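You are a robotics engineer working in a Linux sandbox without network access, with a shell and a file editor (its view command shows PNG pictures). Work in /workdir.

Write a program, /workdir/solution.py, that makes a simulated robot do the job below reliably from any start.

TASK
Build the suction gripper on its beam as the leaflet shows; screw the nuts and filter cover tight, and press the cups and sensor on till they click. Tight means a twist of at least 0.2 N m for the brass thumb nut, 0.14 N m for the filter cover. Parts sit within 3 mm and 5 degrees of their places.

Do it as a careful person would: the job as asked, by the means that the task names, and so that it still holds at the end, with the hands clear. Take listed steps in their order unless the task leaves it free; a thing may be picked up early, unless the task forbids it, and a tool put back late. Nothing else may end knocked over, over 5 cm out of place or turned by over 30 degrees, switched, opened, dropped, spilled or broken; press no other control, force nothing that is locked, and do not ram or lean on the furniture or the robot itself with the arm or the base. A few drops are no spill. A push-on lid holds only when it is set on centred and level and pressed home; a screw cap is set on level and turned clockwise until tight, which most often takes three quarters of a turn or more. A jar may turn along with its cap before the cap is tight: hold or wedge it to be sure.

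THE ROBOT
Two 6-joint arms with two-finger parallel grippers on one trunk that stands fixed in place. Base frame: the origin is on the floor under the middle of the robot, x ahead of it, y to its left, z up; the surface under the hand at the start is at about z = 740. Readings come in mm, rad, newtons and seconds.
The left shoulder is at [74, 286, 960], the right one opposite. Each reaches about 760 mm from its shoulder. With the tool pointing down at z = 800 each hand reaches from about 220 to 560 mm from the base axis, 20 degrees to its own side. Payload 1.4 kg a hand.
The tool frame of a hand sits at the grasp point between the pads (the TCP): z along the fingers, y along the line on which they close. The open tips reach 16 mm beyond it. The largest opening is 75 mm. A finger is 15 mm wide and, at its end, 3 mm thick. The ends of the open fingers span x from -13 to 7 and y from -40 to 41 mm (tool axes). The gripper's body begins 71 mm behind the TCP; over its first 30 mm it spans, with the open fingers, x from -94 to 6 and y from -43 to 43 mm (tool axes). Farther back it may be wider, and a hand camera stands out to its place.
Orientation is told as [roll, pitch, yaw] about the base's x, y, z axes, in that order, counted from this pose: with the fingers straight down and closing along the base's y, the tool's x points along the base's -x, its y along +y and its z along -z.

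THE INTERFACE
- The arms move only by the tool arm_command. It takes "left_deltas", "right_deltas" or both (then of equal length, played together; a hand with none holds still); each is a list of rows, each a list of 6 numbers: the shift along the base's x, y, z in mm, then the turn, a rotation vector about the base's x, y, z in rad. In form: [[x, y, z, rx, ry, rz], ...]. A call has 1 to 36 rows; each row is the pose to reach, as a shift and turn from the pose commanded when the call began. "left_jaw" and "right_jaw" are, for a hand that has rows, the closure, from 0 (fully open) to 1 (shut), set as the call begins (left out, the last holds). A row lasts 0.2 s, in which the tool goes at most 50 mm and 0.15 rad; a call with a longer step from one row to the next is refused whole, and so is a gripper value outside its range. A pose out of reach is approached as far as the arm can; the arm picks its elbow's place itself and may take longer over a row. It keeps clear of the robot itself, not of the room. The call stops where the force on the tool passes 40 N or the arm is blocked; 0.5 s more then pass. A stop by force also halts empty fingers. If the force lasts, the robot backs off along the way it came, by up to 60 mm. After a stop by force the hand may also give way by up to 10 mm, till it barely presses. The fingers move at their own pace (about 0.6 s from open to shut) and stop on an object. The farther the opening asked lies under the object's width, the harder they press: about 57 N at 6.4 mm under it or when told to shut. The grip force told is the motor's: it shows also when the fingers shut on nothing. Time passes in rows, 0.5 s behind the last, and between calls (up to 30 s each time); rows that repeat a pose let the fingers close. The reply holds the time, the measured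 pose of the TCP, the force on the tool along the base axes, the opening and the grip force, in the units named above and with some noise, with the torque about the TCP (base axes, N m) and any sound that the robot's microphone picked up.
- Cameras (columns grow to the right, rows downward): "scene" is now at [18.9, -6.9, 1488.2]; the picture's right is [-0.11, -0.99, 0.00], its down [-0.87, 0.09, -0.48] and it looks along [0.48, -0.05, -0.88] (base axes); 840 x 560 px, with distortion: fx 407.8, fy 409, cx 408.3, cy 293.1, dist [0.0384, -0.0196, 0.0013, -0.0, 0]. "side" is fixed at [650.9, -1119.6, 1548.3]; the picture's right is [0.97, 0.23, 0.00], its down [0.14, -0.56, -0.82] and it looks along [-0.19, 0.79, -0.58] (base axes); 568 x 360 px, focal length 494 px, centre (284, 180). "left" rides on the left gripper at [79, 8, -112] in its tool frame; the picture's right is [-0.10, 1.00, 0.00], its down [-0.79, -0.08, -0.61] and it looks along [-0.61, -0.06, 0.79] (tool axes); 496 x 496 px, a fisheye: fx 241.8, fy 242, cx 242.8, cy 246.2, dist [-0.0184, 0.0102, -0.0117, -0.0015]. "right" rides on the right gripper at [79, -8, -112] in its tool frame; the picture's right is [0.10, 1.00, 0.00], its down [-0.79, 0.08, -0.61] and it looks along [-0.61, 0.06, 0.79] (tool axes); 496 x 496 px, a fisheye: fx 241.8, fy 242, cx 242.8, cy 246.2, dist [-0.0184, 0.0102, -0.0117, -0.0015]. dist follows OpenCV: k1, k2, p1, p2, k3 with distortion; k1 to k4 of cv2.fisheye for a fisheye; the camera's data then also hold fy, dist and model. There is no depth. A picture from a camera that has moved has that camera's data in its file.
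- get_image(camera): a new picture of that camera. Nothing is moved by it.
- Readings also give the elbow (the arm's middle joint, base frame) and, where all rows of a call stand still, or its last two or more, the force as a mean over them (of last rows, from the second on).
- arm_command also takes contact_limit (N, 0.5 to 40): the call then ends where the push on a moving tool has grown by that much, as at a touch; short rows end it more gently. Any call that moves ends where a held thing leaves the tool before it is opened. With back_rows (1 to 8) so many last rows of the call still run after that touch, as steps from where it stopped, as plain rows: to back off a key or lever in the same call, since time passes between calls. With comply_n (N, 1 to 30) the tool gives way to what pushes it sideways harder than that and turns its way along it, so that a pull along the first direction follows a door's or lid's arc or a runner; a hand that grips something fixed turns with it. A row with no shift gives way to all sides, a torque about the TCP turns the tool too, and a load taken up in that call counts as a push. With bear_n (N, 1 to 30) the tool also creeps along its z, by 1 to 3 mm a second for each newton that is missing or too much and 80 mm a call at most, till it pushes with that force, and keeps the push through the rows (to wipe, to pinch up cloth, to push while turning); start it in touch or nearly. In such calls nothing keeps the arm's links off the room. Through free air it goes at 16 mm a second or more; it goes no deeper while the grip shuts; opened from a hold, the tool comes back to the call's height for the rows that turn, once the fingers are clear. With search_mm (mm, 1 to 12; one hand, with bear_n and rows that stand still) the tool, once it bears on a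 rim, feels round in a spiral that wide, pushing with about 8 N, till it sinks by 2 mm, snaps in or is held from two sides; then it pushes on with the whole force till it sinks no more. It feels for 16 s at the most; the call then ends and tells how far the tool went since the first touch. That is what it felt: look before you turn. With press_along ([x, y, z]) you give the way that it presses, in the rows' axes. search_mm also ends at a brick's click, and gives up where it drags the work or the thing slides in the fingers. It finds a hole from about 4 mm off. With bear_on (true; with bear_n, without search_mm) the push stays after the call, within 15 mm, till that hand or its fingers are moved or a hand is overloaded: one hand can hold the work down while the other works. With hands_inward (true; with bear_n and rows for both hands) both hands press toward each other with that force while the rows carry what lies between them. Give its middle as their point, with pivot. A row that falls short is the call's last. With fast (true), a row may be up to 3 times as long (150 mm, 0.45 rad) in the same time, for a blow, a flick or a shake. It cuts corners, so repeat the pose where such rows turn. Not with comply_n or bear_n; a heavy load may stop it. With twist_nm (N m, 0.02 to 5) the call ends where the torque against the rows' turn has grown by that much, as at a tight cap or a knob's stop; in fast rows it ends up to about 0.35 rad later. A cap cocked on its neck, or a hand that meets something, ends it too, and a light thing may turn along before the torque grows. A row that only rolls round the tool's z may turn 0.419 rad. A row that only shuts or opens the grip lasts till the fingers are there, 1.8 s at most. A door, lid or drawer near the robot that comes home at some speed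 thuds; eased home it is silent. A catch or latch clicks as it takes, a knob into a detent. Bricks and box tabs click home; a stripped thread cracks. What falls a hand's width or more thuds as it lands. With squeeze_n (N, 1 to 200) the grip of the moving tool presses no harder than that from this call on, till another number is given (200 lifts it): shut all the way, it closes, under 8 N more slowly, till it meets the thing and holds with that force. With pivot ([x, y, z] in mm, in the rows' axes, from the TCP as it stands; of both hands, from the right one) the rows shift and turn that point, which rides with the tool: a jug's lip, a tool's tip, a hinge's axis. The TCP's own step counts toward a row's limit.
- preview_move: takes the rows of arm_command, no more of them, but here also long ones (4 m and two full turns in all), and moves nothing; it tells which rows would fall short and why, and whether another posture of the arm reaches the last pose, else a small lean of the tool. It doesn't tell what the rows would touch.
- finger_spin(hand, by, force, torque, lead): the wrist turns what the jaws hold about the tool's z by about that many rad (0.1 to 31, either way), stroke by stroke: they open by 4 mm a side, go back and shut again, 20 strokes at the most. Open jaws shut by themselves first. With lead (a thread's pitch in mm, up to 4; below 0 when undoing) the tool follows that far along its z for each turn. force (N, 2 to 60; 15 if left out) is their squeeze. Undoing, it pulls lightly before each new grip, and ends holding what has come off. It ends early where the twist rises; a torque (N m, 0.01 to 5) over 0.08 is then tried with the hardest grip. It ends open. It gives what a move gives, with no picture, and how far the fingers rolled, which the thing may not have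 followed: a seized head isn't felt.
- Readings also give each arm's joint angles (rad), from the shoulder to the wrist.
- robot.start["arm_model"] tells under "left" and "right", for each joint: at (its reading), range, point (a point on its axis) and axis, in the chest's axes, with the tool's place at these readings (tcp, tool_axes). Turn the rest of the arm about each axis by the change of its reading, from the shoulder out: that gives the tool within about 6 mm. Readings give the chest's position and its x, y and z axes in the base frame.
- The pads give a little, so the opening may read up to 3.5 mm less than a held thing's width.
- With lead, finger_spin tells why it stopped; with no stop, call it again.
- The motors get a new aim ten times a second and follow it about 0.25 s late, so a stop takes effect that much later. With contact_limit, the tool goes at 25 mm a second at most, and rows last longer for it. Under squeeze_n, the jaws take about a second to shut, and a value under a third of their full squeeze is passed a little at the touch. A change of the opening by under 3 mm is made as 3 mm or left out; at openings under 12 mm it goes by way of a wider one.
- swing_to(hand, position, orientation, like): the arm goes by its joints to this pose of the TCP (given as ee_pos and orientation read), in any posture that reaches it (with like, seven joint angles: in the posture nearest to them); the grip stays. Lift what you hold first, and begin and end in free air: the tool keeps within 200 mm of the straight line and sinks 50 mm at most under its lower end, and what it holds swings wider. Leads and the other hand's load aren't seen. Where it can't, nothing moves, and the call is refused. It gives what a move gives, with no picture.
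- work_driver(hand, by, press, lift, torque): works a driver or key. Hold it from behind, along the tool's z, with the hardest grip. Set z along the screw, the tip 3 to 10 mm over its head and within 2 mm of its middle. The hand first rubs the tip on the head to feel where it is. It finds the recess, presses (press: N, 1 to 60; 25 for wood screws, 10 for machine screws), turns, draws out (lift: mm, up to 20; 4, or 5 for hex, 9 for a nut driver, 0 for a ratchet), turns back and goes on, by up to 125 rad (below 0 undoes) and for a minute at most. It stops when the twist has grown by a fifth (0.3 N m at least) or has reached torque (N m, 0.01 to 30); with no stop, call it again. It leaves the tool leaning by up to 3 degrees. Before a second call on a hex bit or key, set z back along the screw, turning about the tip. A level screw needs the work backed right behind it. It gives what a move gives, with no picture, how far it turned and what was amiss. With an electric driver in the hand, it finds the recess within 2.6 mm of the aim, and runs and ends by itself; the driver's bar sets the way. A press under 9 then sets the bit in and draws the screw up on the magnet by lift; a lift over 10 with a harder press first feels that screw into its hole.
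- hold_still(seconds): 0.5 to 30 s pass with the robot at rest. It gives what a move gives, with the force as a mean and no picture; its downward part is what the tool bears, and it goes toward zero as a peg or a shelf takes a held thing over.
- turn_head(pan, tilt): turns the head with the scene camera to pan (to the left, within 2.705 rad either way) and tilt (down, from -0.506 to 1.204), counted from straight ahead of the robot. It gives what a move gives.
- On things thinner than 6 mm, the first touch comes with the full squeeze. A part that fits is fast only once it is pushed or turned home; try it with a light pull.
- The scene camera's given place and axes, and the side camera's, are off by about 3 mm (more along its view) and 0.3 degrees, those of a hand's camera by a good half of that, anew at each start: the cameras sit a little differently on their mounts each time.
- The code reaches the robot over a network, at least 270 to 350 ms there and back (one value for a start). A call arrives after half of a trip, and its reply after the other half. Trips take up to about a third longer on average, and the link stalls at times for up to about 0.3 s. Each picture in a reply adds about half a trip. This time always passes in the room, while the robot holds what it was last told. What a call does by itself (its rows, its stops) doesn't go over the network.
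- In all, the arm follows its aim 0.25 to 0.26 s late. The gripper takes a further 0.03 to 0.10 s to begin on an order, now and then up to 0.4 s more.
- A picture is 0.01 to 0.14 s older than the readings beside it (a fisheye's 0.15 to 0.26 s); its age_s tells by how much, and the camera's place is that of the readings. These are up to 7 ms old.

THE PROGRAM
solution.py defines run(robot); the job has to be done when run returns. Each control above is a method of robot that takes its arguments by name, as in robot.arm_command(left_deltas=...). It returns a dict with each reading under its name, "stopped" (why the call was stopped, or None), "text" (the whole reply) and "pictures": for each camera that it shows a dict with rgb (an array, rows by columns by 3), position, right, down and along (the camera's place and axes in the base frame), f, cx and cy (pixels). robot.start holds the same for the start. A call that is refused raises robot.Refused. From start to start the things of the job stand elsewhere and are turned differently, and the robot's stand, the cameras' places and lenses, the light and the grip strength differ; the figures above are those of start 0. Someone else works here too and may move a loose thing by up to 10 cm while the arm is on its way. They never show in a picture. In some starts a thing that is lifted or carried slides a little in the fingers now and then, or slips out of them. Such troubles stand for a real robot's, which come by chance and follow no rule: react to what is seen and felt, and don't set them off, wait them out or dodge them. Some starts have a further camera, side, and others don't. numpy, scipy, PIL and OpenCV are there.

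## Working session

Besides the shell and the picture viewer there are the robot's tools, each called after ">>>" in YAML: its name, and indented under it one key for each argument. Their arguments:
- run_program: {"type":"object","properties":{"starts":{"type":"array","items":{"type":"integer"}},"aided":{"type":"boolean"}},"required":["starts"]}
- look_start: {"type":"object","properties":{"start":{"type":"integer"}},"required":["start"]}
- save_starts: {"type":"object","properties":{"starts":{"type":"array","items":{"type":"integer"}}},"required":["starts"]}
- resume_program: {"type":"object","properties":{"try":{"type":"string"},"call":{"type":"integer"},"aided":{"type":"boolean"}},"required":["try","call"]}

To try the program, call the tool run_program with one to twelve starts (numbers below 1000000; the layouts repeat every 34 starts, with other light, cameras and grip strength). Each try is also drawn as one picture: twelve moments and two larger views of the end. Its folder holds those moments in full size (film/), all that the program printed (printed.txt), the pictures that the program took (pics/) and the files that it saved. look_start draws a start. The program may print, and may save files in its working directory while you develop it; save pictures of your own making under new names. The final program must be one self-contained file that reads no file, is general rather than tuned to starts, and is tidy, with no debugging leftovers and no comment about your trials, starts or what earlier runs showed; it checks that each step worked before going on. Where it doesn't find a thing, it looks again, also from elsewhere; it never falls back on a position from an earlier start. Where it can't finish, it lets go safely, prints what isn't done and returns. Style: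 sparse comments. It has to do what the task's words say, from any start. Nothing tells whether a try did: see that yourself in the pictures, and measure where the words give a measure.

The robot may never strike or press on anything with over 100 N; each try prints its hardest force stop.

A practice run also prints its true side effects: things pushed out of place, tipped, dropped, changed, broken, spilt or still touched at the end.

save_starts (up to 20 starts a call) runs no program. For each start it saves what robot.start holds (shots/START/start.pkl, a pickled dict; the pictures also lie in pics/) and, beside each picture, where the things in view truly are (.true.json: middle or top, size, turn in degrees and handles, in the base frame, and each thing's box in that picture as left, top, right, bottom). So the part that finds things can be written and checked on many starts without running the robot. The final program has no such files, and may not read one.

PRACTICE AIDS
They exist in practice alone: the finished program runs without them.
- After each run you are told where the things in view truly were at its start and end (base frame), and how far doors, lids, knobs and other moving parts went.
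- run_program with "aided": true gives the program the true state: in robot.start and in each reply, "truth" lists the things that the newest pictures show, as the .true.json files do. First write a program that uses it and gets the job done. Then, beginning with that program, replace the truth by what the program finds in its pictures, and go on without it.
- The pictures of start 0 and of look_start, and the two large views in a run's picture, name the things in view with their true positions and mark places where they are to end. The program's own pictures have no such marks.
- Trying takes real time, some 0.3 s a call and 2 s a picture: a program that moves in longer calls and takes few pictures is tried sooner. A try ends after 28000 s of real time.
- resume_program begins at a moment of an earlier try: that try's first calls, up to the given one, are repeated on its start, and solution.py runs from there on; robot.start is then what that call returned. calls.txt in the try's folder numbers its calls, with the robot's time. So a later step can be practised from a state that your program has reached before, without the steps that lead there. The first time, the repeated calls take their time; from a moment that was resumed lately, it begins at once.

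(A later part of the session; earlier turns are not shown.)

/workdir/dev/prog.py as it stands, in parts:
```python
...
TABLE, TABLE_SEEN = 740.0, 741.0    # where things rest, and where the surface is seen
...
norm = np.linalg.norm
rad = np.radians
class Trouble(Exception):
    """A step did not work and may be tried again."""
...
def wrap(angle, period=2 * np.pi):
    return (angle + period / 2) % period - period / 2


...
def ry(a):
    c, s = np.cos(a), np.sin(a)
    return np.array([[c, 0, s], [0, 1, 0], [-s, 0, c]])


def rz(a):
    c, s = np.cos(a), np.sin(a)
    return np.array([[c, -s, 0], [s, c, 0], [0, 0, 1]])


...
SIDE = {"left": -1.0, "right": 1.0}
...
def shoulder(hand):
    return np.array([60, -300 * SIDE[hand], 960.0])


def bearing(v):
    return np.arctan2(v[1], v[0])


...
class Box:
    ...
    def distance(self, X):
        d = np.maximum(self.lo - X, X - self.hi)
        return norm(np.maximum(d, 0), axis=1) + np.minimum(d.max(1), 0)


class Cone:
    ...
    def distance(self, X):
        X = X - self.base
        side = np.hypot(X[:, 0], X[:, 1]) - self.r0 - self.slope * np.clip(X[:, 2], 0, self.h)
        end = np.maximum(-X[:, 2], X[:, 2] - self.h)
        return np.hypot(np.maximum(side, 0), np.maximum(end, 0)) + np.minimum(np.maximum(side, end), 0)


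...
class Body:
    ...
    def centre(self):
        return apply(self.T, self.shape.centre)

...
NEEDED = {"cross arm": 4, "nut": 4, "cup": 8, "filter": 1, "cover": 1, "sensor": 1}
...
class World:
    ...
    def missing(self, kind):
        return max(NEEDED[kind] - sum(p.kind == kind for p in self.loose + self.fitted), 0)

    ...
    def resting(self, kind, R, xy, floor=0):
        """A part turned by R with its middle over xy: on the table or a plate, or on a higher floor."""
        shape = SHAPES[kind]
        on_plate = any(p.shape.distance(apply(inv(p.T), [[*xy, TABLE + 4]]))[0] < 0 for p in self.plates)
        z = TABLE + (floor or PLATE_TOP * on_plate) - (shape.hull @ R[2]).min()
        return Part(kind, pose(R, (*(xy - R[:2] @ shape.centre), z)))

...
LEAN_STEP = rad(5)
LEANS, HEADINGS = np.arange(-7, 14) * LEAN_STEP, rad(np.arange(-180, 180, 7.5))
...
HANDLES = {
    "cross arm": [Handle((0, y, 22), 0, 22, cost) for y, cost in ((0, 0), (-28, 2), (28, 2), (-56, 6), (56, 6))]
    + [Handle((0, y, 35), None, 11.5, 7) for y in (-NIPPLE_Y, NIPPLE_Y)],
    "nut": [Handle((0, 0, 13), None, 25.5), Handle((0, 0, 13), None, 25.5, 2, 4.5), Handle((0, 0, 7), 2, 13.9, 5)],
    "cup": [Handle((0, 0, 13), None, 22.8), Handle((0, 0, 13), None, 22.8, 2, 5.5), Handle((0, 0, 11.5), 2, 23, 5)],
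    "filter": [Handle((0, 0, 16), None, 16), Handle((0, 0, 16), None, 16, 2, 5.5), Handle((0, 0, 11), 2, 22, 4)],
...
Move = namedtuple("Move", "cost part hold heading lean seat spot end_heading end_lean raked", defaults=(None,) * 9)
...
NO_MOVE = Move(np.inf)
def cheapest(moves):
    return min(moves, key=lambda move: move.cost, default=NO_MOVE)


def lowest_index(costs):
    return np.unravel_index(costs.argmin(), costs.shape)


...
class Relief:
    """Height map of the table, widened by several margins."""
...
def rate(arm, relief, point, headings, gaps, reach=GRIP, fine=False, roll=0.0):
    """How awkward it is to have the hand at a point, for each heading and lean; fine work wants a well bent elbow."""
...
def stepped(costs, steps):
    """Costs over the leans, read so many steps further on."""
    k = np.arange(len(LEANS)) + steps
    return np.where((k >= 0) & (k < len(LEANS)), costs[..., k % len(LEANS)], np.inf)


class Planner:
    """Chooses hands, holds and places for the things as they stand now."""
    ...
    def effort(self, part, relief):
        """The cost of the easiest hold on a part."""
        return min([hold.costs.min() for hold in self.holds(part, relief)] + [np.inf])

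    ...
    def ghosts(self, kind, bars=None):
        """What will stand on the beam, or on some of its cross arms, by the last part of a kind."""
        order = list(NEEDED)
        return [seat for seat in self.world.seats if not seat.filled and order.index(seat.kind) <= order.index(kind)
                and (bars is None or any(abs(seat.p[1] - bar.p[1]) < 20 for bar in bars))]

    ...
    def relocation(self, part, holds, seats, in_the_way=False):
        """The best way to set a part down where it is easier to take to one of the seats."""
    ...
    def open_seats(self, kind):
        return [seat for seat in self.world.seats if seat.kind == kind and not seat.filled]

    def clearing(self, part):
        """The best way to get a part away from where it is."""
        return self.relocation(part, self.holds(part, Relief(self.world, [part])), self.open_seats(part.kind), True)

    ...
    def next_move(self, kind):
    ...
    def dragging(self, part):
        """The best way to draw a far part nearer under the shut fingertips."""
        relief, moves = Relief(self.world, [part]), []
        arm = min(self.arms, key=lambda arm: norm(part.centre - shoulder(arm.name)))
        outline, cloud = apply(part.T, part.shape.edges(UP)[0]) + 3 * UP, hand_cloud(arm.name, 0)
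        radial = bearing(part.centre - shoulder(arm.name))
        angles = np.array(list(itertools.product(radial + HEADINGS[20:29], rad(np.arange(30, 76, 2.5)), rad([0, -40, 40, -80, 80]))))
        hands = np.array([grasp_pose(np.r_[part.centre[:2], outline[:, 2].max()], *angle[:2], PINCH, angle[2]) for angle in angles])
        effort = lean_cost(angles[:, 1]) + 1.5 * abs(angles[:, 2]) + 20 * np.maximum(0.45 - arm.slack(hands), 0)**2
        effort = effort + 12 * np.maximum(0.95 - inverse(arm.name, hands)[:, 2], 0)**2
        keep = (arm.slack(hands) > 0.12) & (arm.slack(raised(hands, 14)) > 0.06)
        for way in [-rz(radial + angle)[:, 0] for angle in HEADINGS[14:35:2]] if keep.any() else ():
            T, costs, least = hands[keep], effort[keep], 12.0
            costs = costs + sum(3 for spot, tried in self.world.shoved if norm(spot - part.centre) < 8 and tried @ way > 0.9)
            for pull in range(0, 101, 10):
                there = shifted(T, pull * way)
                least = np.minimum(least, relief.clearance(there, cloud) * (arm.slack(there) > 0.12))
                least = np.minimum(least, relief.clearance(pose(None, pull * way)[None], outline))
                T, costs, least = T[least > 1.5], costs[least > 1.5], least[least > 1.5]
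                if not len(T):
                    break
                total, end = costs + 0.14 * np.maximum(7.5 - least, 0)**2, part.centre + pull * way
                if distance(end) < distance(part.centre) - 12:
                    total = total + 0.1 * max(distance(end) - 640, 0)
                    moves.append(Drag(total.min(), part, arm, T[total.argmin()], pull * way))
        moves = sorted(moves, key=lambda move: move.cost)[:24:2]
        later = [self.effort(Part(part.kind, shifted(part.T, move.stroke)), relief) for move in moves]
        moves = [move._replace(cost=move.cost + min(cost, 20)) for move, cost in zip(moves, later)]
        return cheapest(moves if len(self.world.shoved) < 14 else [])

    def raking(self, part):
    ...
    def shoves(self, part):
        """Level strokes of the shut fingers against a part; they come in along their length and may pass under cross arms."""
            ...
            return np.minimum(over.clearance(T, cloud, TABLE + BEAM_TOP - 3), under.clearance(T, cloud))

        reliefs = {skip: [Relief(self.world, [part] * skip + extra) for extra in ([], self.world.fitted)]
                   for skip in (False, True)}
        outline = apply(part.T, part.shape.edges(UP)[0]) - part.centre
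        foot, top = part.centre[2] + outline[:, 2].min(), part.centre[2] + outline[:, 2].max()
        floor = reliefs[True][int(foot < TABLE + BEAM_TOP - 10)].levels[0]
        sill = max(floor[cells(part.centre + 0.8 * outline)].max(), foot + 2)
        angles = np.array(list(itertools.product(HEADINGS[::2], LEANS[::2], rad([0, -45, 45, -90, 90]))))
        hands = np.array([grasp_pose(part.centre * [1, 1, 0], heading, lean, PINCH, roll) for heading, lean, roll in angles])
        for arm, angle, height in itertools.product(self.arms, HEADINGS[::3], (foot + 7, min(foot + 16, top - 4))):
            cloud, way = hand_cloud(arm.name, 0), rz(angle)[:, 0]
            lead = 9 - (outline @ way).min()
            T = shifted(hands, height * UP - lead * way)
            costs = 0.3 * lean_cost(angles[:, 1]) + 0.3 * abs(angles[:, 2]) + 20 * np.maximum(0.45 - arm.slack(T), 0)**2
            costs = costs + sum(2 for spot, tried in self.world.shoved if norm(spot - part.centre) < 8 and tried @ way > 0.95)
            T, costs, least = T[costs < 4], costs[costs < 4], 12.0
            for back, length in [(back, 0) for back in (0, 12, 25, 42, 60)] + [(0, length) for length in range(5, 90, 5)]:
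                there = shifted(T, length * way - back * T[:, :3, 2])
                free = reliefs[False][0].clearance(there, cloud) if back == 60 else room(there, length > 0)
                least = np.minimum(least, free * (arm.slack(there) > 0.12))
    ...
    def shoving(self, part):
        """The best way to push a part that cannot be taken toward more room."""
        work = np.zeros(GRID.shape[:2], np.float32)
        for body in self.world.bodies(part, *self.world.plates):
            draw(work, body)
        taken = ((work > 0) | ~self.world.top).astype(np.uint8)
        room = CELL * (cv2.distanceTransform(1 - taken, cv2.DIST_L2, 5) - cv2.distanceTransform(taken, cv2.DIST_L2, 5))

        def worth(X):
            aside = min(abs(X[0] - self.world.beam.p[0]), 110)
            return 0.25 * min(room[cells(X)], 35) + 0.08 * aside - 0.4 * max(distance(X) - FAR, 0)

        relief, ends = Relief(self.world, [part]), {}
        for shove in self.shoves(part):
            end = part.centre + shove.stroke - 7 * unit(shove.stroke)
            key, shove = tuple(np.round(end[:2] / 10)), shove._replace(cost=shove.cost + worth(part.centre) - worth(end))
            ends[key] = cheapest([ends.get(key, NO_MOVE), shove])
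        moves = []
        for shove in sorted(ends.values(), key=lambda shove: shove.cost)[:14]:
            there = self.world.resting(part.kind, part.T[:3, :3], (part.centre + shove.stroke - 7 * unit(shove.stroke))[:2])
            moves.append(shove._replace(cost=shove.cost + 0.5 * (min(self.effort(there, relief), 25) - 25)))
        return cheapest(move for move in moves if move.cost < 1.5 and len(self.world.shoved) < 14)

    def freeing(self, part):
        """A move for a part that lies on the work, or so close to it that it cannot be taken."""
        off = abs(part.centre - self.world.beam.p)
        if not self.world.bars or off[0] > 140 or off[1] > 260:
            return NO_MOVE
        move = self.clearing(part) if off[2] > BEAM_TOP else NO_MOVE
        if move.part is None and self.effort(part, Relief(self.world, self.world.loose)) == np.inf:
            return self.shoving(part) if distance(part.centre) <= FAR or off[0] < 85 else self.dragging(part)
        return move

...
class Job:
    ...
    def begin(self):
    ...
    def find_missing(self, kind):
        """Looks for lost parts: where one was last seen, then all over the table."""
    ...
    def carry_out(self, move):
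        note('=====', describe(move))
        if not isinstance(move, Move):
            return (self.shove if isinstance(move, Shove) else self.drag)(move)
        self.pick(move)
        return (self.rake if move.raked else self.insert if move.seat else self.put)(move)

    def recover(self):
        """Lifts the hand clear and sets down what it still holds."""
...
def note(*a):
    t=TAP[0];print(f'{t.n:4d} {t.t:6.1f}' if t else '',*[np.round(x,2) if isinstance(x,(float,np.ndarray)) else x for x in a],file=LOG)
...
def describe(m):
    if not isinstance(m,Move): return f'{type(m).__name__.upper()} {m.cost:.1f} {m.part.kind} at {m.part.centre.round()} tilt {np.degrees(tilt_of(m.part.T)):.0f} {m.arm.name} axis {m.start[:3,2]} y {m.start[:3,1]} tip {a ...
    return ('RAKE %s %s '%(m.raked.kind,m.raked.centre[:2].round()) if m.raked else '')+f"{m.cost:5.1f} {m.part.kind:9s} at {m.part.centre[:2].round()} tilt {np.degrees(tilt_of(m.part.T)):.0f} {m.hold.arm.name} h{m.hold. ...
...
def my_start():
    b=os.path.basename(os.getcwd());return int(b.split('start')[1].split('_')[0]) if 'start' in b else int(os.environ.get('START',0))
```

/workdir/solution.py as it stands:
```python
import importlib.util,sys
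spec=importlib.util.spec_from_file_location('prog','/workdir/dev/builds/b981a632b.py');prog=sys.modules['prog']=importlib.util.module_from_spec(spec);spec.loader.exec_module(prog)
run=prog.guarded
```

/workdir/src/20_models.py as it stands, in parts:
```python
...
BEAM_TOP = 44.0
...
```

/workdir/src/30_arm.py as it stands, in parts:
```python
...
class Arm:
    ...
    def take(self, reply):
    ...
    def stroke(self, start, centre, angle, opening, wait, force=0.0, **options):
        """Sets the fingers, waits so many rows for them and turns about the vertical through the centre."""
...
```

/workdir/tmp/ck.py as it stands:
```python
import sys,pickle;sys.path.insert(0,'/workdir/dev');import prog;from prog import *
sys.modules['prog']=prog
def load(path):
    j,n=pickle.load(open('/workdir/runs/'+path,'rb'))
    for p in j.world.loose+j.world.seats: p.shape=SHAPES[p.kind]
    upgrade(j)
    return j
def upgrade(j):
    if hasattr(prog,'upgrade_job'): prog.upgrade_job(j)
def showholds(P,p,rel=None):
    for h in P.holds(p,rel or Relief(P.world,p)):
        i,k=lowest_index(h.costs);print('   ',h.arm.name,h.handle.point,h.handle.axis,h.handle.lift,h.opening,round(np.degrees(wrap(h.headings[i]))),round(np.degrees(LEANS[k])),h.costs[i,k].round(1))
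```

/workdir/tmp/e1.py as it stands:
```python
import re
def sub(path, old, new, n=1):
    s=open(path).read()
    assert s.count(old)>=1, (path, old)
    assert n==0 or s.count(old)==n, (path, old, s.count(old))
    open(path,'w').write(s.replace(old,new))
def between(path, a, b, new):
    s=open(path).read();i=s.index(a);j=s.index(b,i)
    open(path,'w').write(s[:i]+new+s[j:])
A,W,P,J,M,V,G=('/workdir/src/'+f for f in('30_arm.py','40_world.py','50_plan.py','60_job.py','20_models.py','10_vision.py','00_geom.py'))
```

```bash
cd /workdir; cat > dev/x/askew.py <<'E'

T0=time.time();_ck=checkpoint;_build=Job.build
def checkpoint(job,shaken):
    _ck(job,shaken)
    far=[p for p in job.world.loose if min(norm((p.centre-shoulder(h))[:2]) for h in SIDE)>672]
    if time.time()-T0>9*60 or (not far and not shaken and not any(map(job.world.missing,NEEDED))): note('END',[p.centre for p in far]);raise Trouble('end')
def topple(self,P,cups):
    best=NO_MOVE
    for p in cups[:5]:
        spots=P.spots(p)[0][:8];rel=Relief(self.world,[p])
        for hold in P.holds(p,rel):
            if hold.handle!=HANDLES['cup'][0]: continue
            for spot in spots:
                t=rate(hold.arm,rel,np.r_[spot,TABLE+15],HEADINGS[::2],[39])
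                for steps in (13,-13):
                    tot=hold.costs.min(0)+stepped(t,steps);j,k=lowest_index(tot)
                    if tot[j,k]<best.cost: best=Move(tot[j,k],p,hold,hold.headings[hold.costs[:,k].argmin()],LEANS[k],None,spot,HEADINGS[::2][j],LEANS[k]+steps*LEAN_STEP)
    return best
def build(self):
    if my_start()%34 in (2,23): return _build(self)
    self.begin();rng=np.random.default_rng(my_start());shaken=False
    while time.time()-T0<9*60:
        try:
            if shaken: self.recover();shaken=False
            if self.world.missing('cup'): self.find_missing('cup')
            cups=[p for p in self.world.loose if p.kind=='cup'];lying=[p for p in cups if abs(p.T[2,2])<.8]
            P=Planner(self.world,self.arms)
            if not lying: self.carry_out(topple(self,P,sorted(cups,key=lambda p:abs(distance(p.centre)-420))));continue
            p=lying[0];keep=HANDLES['cup'];HANDLES['cup']=[keep[-5:][rng.integers(5)]]
            holds=P.holds(p,Relief(self.world,[p]))[:2];HANDLES['cup']=keep
            want=rng.choice([20,35,45,55,70,90])
            for h in holds:
                sk=np.degrees(abs(wrap(2*(h.headings-bearing(p.T[:3,2])))))/2
                h.costs[abs(sk-want)>5]=np.inf
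            m=P.relocation(p,[h for h in holds if np.isfinite(h.costs.min())],P.open_seats('cup'),True)
            note('ASKEW',want,m.cost)
            if m.part: self.carry_out(m);note('ASKEW OK')
        except Exception as trouble:
            note('TROUBLE',repr(trouble),'' if isinstance(trouble,Trouble) else 'CRASH '+traceback.format_exc());shaken=True
    raise Trouble('end')
Job.build=build
E
python3 build.py dev/x/askew.py; cd tmp; cat > f2.py <<'E'
from ck import *
import time
j=load('054_start119/ck/735.pkl');w=j.world;w.shoved=[]
for xy,b in [((557,125),0),((571,114),40),((573,101),80),((576,96),120),((569,91),30),((554,68),45),((545,116),90),((540,24),0),((560,-69),45),((530,-30),60),((440,24),50)]:
    p=w.resting('cup',rz(rad(b))@ry(rad(82)),np.array(xy,float));w.loose.append(p);t=time.time()
    P=Planner(w,j.arms);m=P.freeing(p)
    if not m.part: m=P.next_move('cup')
    print(xy,round(time.time()-t,1),'s',describe(m));w.loose.remove(p)
j=load('054_start119/ck/932.pkl');w=j.world
p=w.resting('cup',rz(rad(45))@ry(rad(82)),np.array([554,68.]));w.loose.append(p)
print(describe(Planner(w,j.arms).next_move('cup')))
j=load('054_start104/ck/142.pkl');w=j.world
w.loose=[p for p in w.loose if not(p.kind=='nut' and norm(p.centre[:2]-(763,202))<5)]
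print(describe(Planner(w,j.arms).next_move('cross arm')))
j=load('054_start119/ck/30.pkl');m=topple(j,Planner(j.world,j.arms),[p for p in j.world.loose if p.kind=='cup']);print(describe(m))
E
python3 f2.py
```

```text
(557, 125) 2.6 s SHOVE -9.9 cup at [557. 125. 751.] tilt 82 left axis [-0.   -0.57 -0.82] y [-1.  0.  0.] tip [536. 116. 747.] stroke [28. 11.  0.]
(571, 114) 2.1 s SHOVE -7.7 cup at [571. 114. 751.] tilt 82 left axis [ 0.41 -0.71 -0.57] y [ 0.41  0.7  -0.58] tip [562. 136. 747.] stroke [ 11. -28.   0.]
(573, 101) 2.0 s SHOVE -5.0 cup at [573. 101. 751.] tilt 82 left axis [ 0.23 -0.88 -0.42] y [-0.11  0.41 -0.91] tip [563. 124. 756.] stroke [  6. -14.   0.]
(576, 96) 1.4 s   0.2 cup       at [294.  57.] tilt 0 left h((0, 0, 13), None, 0) o39 pick(-45,25) -> SEAT [549. 117.] (-22,25)
(569, 91) 1.5 s   0.2 cup       at [294.  57.] tilt 0 left h((0, 0, 13), None, 0) o39 pick(-45,25) -> SEAT [549. 117.] (-22,25)
(554, 68) 8.3 s  19.0 cup       at [554.  68.] tilt 82 left h((0, 0, 11.5), 3, -1.0) PINCH 0 o41 pick(-75,20) -> [345.  10.] (-15,20)
(545, 116) 1.6 s SHOVE -2.2 cup at [545. 116. 751.] tilt 82 left axis [ 0.18 -0.68 -0.71] y [-0.18  0.68 -0.71] tip [554. 138. 747.] stroke [-10. -23.   0.]
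(540, 24) 2.4 s   0.2 cup       at [294.  57.] tilt 0 left h((0, 0, 13), None, 0) o39 pick(-45,25) -> SEAT [549. 117.] (-22,25)
(560, -69) 2.4 s   0.2 cup       at [294.  57.] tilt 0 left h((0, 0, 13), None, 0) o39 pick(-45,25) -> SEAT [549. 117.] (-22,25)
(530, -30) 3.9 s   0.2 cup       at [294.  57.] tilt 0 left h((0, 0, 13), None, 0) o39 pick(-45,25) -> SEAT [549. 117.] (-22,25)
(440, 24) 4.5 s SHOVE -20.3 cup at [440.  24. 751.] tilt 82 left axis [ 0.79  0.21 -0.57] y [0.55 0.15 0.82] tip [448.   5. 756.] stroke [-25.  60.   0.]
 19.0 cup       at [554.  68.] tilt 82 left h((0, 0, 11.5), 3, -1.0) PINCH 0 o41 pick(-75,20) -> [345.  10.] (-15,20)
RAKE nut [758. 221.]   5.2 cross arm at [444.  54.] tilt 0 left h((0, 56, 22), 0, 0) o38 pick(-87,45) -> [669. 231.] (-6,45)
  2.7 cup       at [ 256. -276.] tilt 0 right h((0, 0, 13), None, 0) o39 pick(7,-15) -> [ 518. -405.] (-15,50)
```

```bash
cd /workdir/tmp; cat > e91.py <<'E'
from e1 import *
sub(P,'''        """A move for a part that lies on the work, or so close to it that it cannot be taken."""
''','''        """A move for a part that lies on the work, or so close to it that it is hard to take."""
''')
sub(P,"""        move = self.clearing(part) if off[2] > BEAM_TOP else NO_MOVE
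""","""        fallen = part.kind == "cup" and not part.upright
        hemmed = fallen and self.effort(part, Relief(self.world, self.world.loose, self.ghosts("cup"))) > 5
        move = self.clearing(part) if off[2] > BEAM_TOP or hemmed else NO_MOVE
""")
E
python3 e91.py; cd ..; python3 build.py dev/x/askew.py; grep -n "^BEAM_TOP\|BAR_FOOT\|^CUP\|NIPPLE_Y" src/20_models.py | head; cd tmp; cat > f3.py <<'E'
from ck import *
import time
from multiprocessing import Pool
j=load('054_start119/ck/735.pkl');w=j.world;w.shoved=[]
def one(a):
    xy,b=a
    p=w.resting('cup',rz(rad(b))@ry(rad(82)),np.array(xy,float));w.loose.append(p);t=time.time()
    P=Planner(w,j.arms);m=P.freeing(p);e=P.effort(p,Relief(w,[p]))
    sh=[] if m.part else list(P.shoves(p))
    w.loose.remove(p)
    return f"{xy} e={e:.1f} {time.time()-t:.1f}s "+(describe(m)[:150] if m.part else 'NONE shoves %d %s'%(len(sh),sorted({(round(s.cost,1),tuple(s.stroke[:2].round())) for s in sh})[:4]))
cases=[((x,y),40) for x in (535,550,565,580) for y in (24,10,-5,-22)]+[((576,96),120),((569,91),30),((560,-69),45),((530,-30),60),((450,24),50),((450,-22),50),((435,-69),50)]
with Pool(8) as pool:
    for r in pool.map(one,cases): print(r)
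E
nproc; python3 f3.py
```

```text
5:BEAM_TOP = 44.0
10:BAR_FOOT, BAR_TOP = 9.4, 21.4
11:NIPPLE_Y, NIPPLE_FOOT, NIPPLE_TOP = 56.15, 38.5, 46.7
37:        xy = (0, s * NIPPLE_Y)
112:    foot = BEAM_TOP - BAR_FOOT
115:            + [Seat("cup", bar, (0, y, NIPPLE_FOOT)) for y in (-NIPPLE_Y, NIPPLE_Y) for bar in bars]
2
(535, 24) e=inf 16.5s NONE shoves 0 []
(535, 10) e=inf 16.2s NONE shoves 1 [(np.float64(2.4), (np.float64(-6.0), np.float64(14.0)))]
(535, -5) e=inf 21.4s NONE shoves 4 [(np.float64(1.1), (np.float64(-6.0), np.float64(14.0))), (np.float64(1.5), (np.float64(0.0), np.float64(15.0))), (np.float64(3.0), (np.float64(0.0), np.float64(20.0)))]
(535, -22) e=inf 15.5s SHOVE 1.3 cup at [535. -22. 751.] tilt 82 right axis [ 0.26  0.   -0.97] y [-0.97  0.   -0.26] tip [535. -44. 756.] stroke [ 0. 15.  0.]
(550, 24) e=inf 14.6s NONE shoves 0 []
(550, 10) e=inf 15.3s NONE shoves 7 [(np.float64(0.4), (np.float64(0.0), np.float64(15.0))), (np.float64(0.4), (np.float64(0.0), np.float64(20.0))), (np.float64(1.1), (np.float64(-11.0), np.float64(11.0))), (np.float64(1.1), (np.float64(-6.0), np.float64(14.0)))]
(550, -5) e=18.0 15.1s  28.4 cup       at [550.  -5.] tilt 82 right h((0, 0, 11.5), 3, -0.5) PINCH -15 o34 pick(90,30) -> [ 408. -272.] (30,25)
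(550, -22) e=10.7 27.6s  20.9 cup       at [550. -22.] tilt 82 right h((0, 0, 11.5), 3, -1.0) PINCH 0 o34 pick(0,25) -> [345.  10.] (75,25)
(565, 24) e=inf 12.9s NONE shoves 0 []
(565, 10) e=inf 10.0s SHOVE -3.2 cup at [565.  10. 751.] tilt 82 right axis [ 0.3   0.3  -0.91] y [-0.05  0.95  0.3 ] tip [543.  10. 756.] stroke [25.  0.  0.]
(565, -5) e=12.3 13.2s  22.6 cup       at [565.  -5.] tilt 82 right h((0, 0, 11.5), 3, -0.5) PINCH -15 o41 pick(83,30) -> [ 408. -272.] (15,25)
(565, -22) e=11.3 27.7s  21.4 cup       at [565. -22.] tilt 82 right h((0, 0, 11.5), 3, -1.0) PINCH 0 o34 pick(0,25) -> [345.  10.] (75,25)
(580, 24) e=inf 13.7s SHOVE -2.6 cup at [580.  24. 751.] tilt 82 left axis [ 0.15 -0.55 -0.82] y [0.97 0.26 0.  ] tip [580.  49. 756.] stroke [  0. -30.   0.]
(580, 10) e=inf 12.1s SHOVE -4.4 cup at [580.  10. 751.] tilt 82 left axis [ 0.15 -0.55 -0.82] y [0.97 0.26 0.  ] tip [589.  33. 756.] stroke [ -8. -18.   0.]
(580, -5) e=6.0 12.9s  16.9 cup       at [580.  -5.] tilt 82 right h((0, 0, 13), None, 5.5) o32 pick(40,30) -> [ 408. -272.] (-15,20)
(580, -22) e=8.7 17.3s  19.7 cup       at [580. -22.] tilt 82 right h((0, 0, 13), None, 5.5) o32 pick(40,25) -> [ 408. -272.] (-15,15)
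(576, 96) e=17.0 21.8s  27.2 cup       at [576.  96.] tilt 82 left h((0, 0, 11.5), 3, -0.5) PINCH 15 o41 pick(-30,15) -> [345.  10.] (-30,10)
(569, 91) e=16.0 22.0s  26.6 cup       at [569.  91.] tilt 82 left h((0, 0, 11.5), 3, -0.5) PINCH 15 o41 pick(-45,15) -> [300. 205.] (-60,10)
(560, -69) e=inf 12.8s NONE shoves 0 []
(530, -30) e=inf 20.3s NONE shoves 6 [(np.float64(1.1), (np.float64(-15.0), np.float64(-0.0))), (np.float64(1.1), (np.float64(-14.0), np.float64(-6.0))), (np.float64(1.3), (np.float64(-14.0), np.float64(-6.0))), (np.float64(2.2), (np.float64(-11.0), np.float64(-11.0)))]
(450, 24) e=inf 15.1s SHOVE -13.0 cup at [450.  24. 751.] tilt 82 right axis [ 0.88 -0.23 -0.42] y [-0.41  0.11 -0.91] tip [450.  49. 747.] stroke [  0. -50.   0.]
(450, -22) e=7.8 16.7s  18.2 cup       at [450. -22.] tilt 82 right h((0, 0, 11.5), 3, -1.0) PINCH 0 o41 pick(0,35) -> [345.  10.] (60,35)
(435, -69) e=inf 9.8s SHOVE -15.0 cup at [435. -69. 751.] tilt 82 left axis [ 0.41 -0.71 -0.57] y [ 0.29 -0.5   0.82] tip [435. -44. 747.] stroke [  0. -40.   0.]
```

```bash
cd /workdir/tmp; cat > e92.py <<'E'
from e1 import *
sub(P,"""        return cheapest(move for move in moves if move.cost < 1.5 and len(self.world.shoved) < 14)
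""","""        return cheapest(moves if len(self.world.shoved) < 14 else [])
""")
sub(P,"rad([0, -45, 45, -90, 90]))))","rad([0, -20, 20, -45, 45, -90, 90]))))")
sub(P,"lead = 9 - (outline @ way).min()","lead = 8 - (outline @ way).min()")
E
python3 e92.py; cd ..; python3 build.py dev/x/askew.py; cd tmp; sed -i 's/^cases=.*/cases=[((x,y),40) for x in (535,550,565) for y in (24,17)]+[((560,-69),45),((530,-30),60)]/; s/Pool(8)/Pool(2)/' f3.py; python3 f3.py; sed -i 's/HEADINGS\[::2\], LEANS\[::2\], rad(\[0, -20, 20, -45, 45, -90, 90\])/HEADINGS, LEANS, rad([0, -10,10,-20, 20,-30,30, -45, 45, -90, 90])/' ../dev/prog.py; python3 f3.py
```

```text
(535, 24) e=inf 4.9s NONE shoves 0 []
(535, 17) e=inf 5.2s NONE shoves 0 []
(550, 24) e=inf 4.3s NONE shoves 0 []
(550, 17) e=inf 2.8s SHOVE 2.1 cup at [550.  17. 751.] tilt 82 right axis [ 0.3   0.3  -0.91] y [-0.05  0.95  0.3 ] tip [542.  -3. 756.] stroke [ 6. 14.  0.]
(565, 24) e=inf 2.4s SHOVE 2.6 cup at [565.  24. 751.] tilt 82 left axis [ 0.15 -0.55 -0.82] y [ 0.84  0.51 -0.2 ] tip [574.  46. 747.] stroke [ -6. -14.   0.]
(565, 17) e=inf 2.3s SHOVE 1.5 cup at [565.  17. 751.] tilt 82 left axis [ 0.   -0.71 -0.71] y [ 0.94  0.24 -0.24] tip [574.  39. 756.] stroke [ -6. -14.   0.]
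(560, -69) e=inf 4.1s NONE shoves 0 []
(530, -30) e=inf 4.2s SHOVE 3.4 cup at [530. -30. 751.] tilt 82 left axis [ 0.21 -0.37 -0.91] y [0.97 0.2  0.14] tip [552. -21. 756.] stroke [-14.  -6.   0.]
(535, 24) e=inf 27.8s NONE shoves 0 []
(535, 17) e=inf 27.9s NONE shoves 0 []
(550, 24) e=inf 23.4s NONE shoves 0 []
(550, 17) e=inf 12.4s SHOVE 2.1 cup at [550.  17. 751.] tilt 82 right axis [ 0.3   0.3  -0.91] y [-0.05  0.95  0.3 ] tip [542.  -3. 756.] stroke [ 6. 14.  0.]
(565, 24) e=inf 10.3s SHOVE 1.8 cup at [565.  24. 751.] tilt 82 left axis [ 0.07 -0.57 -0.82] y [ 0.9  0.4 -0.2] tip [574.  46. 747.] stroke [ -6. -14.   0.]
(565, 17) e=inf 10.2s SHOVE 1.2 cup at [565.  17. 751.] tilt 82 left axis [ 0.   -0.64 -0.77] y [ 0.87  0.38 -0.32] tip [565.  41. 747.] stroke [  0. -15.   0.]
(560, -69) e=inf 20.5s NONE shoves 0 []
(530, -30) e=inf 15.4s SHOVE 3.4 cup at [530. -30. 751.] tilt 82 right axis [ 0.27  0.21 -0.94] y [-0.61  0.79  0.  ] tip [554. -30. 756.] stroke [-15.  -0.   0.]
```

```bash
cd /workdir; rm -rf runs/048_* runs/051_*; python3 build.py dev/x/askew.py; cat solution.py
```

```text
import importlib.util,sys
spec=importlib.util.spec_from_file_location('prog','/workdir/dev/builds/b437e29f6.py');prog=sys.modules['prog']=importlib.util.module_from_spec(spec);spec.loader.exec_module(prog)
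run=prog.guarded
```

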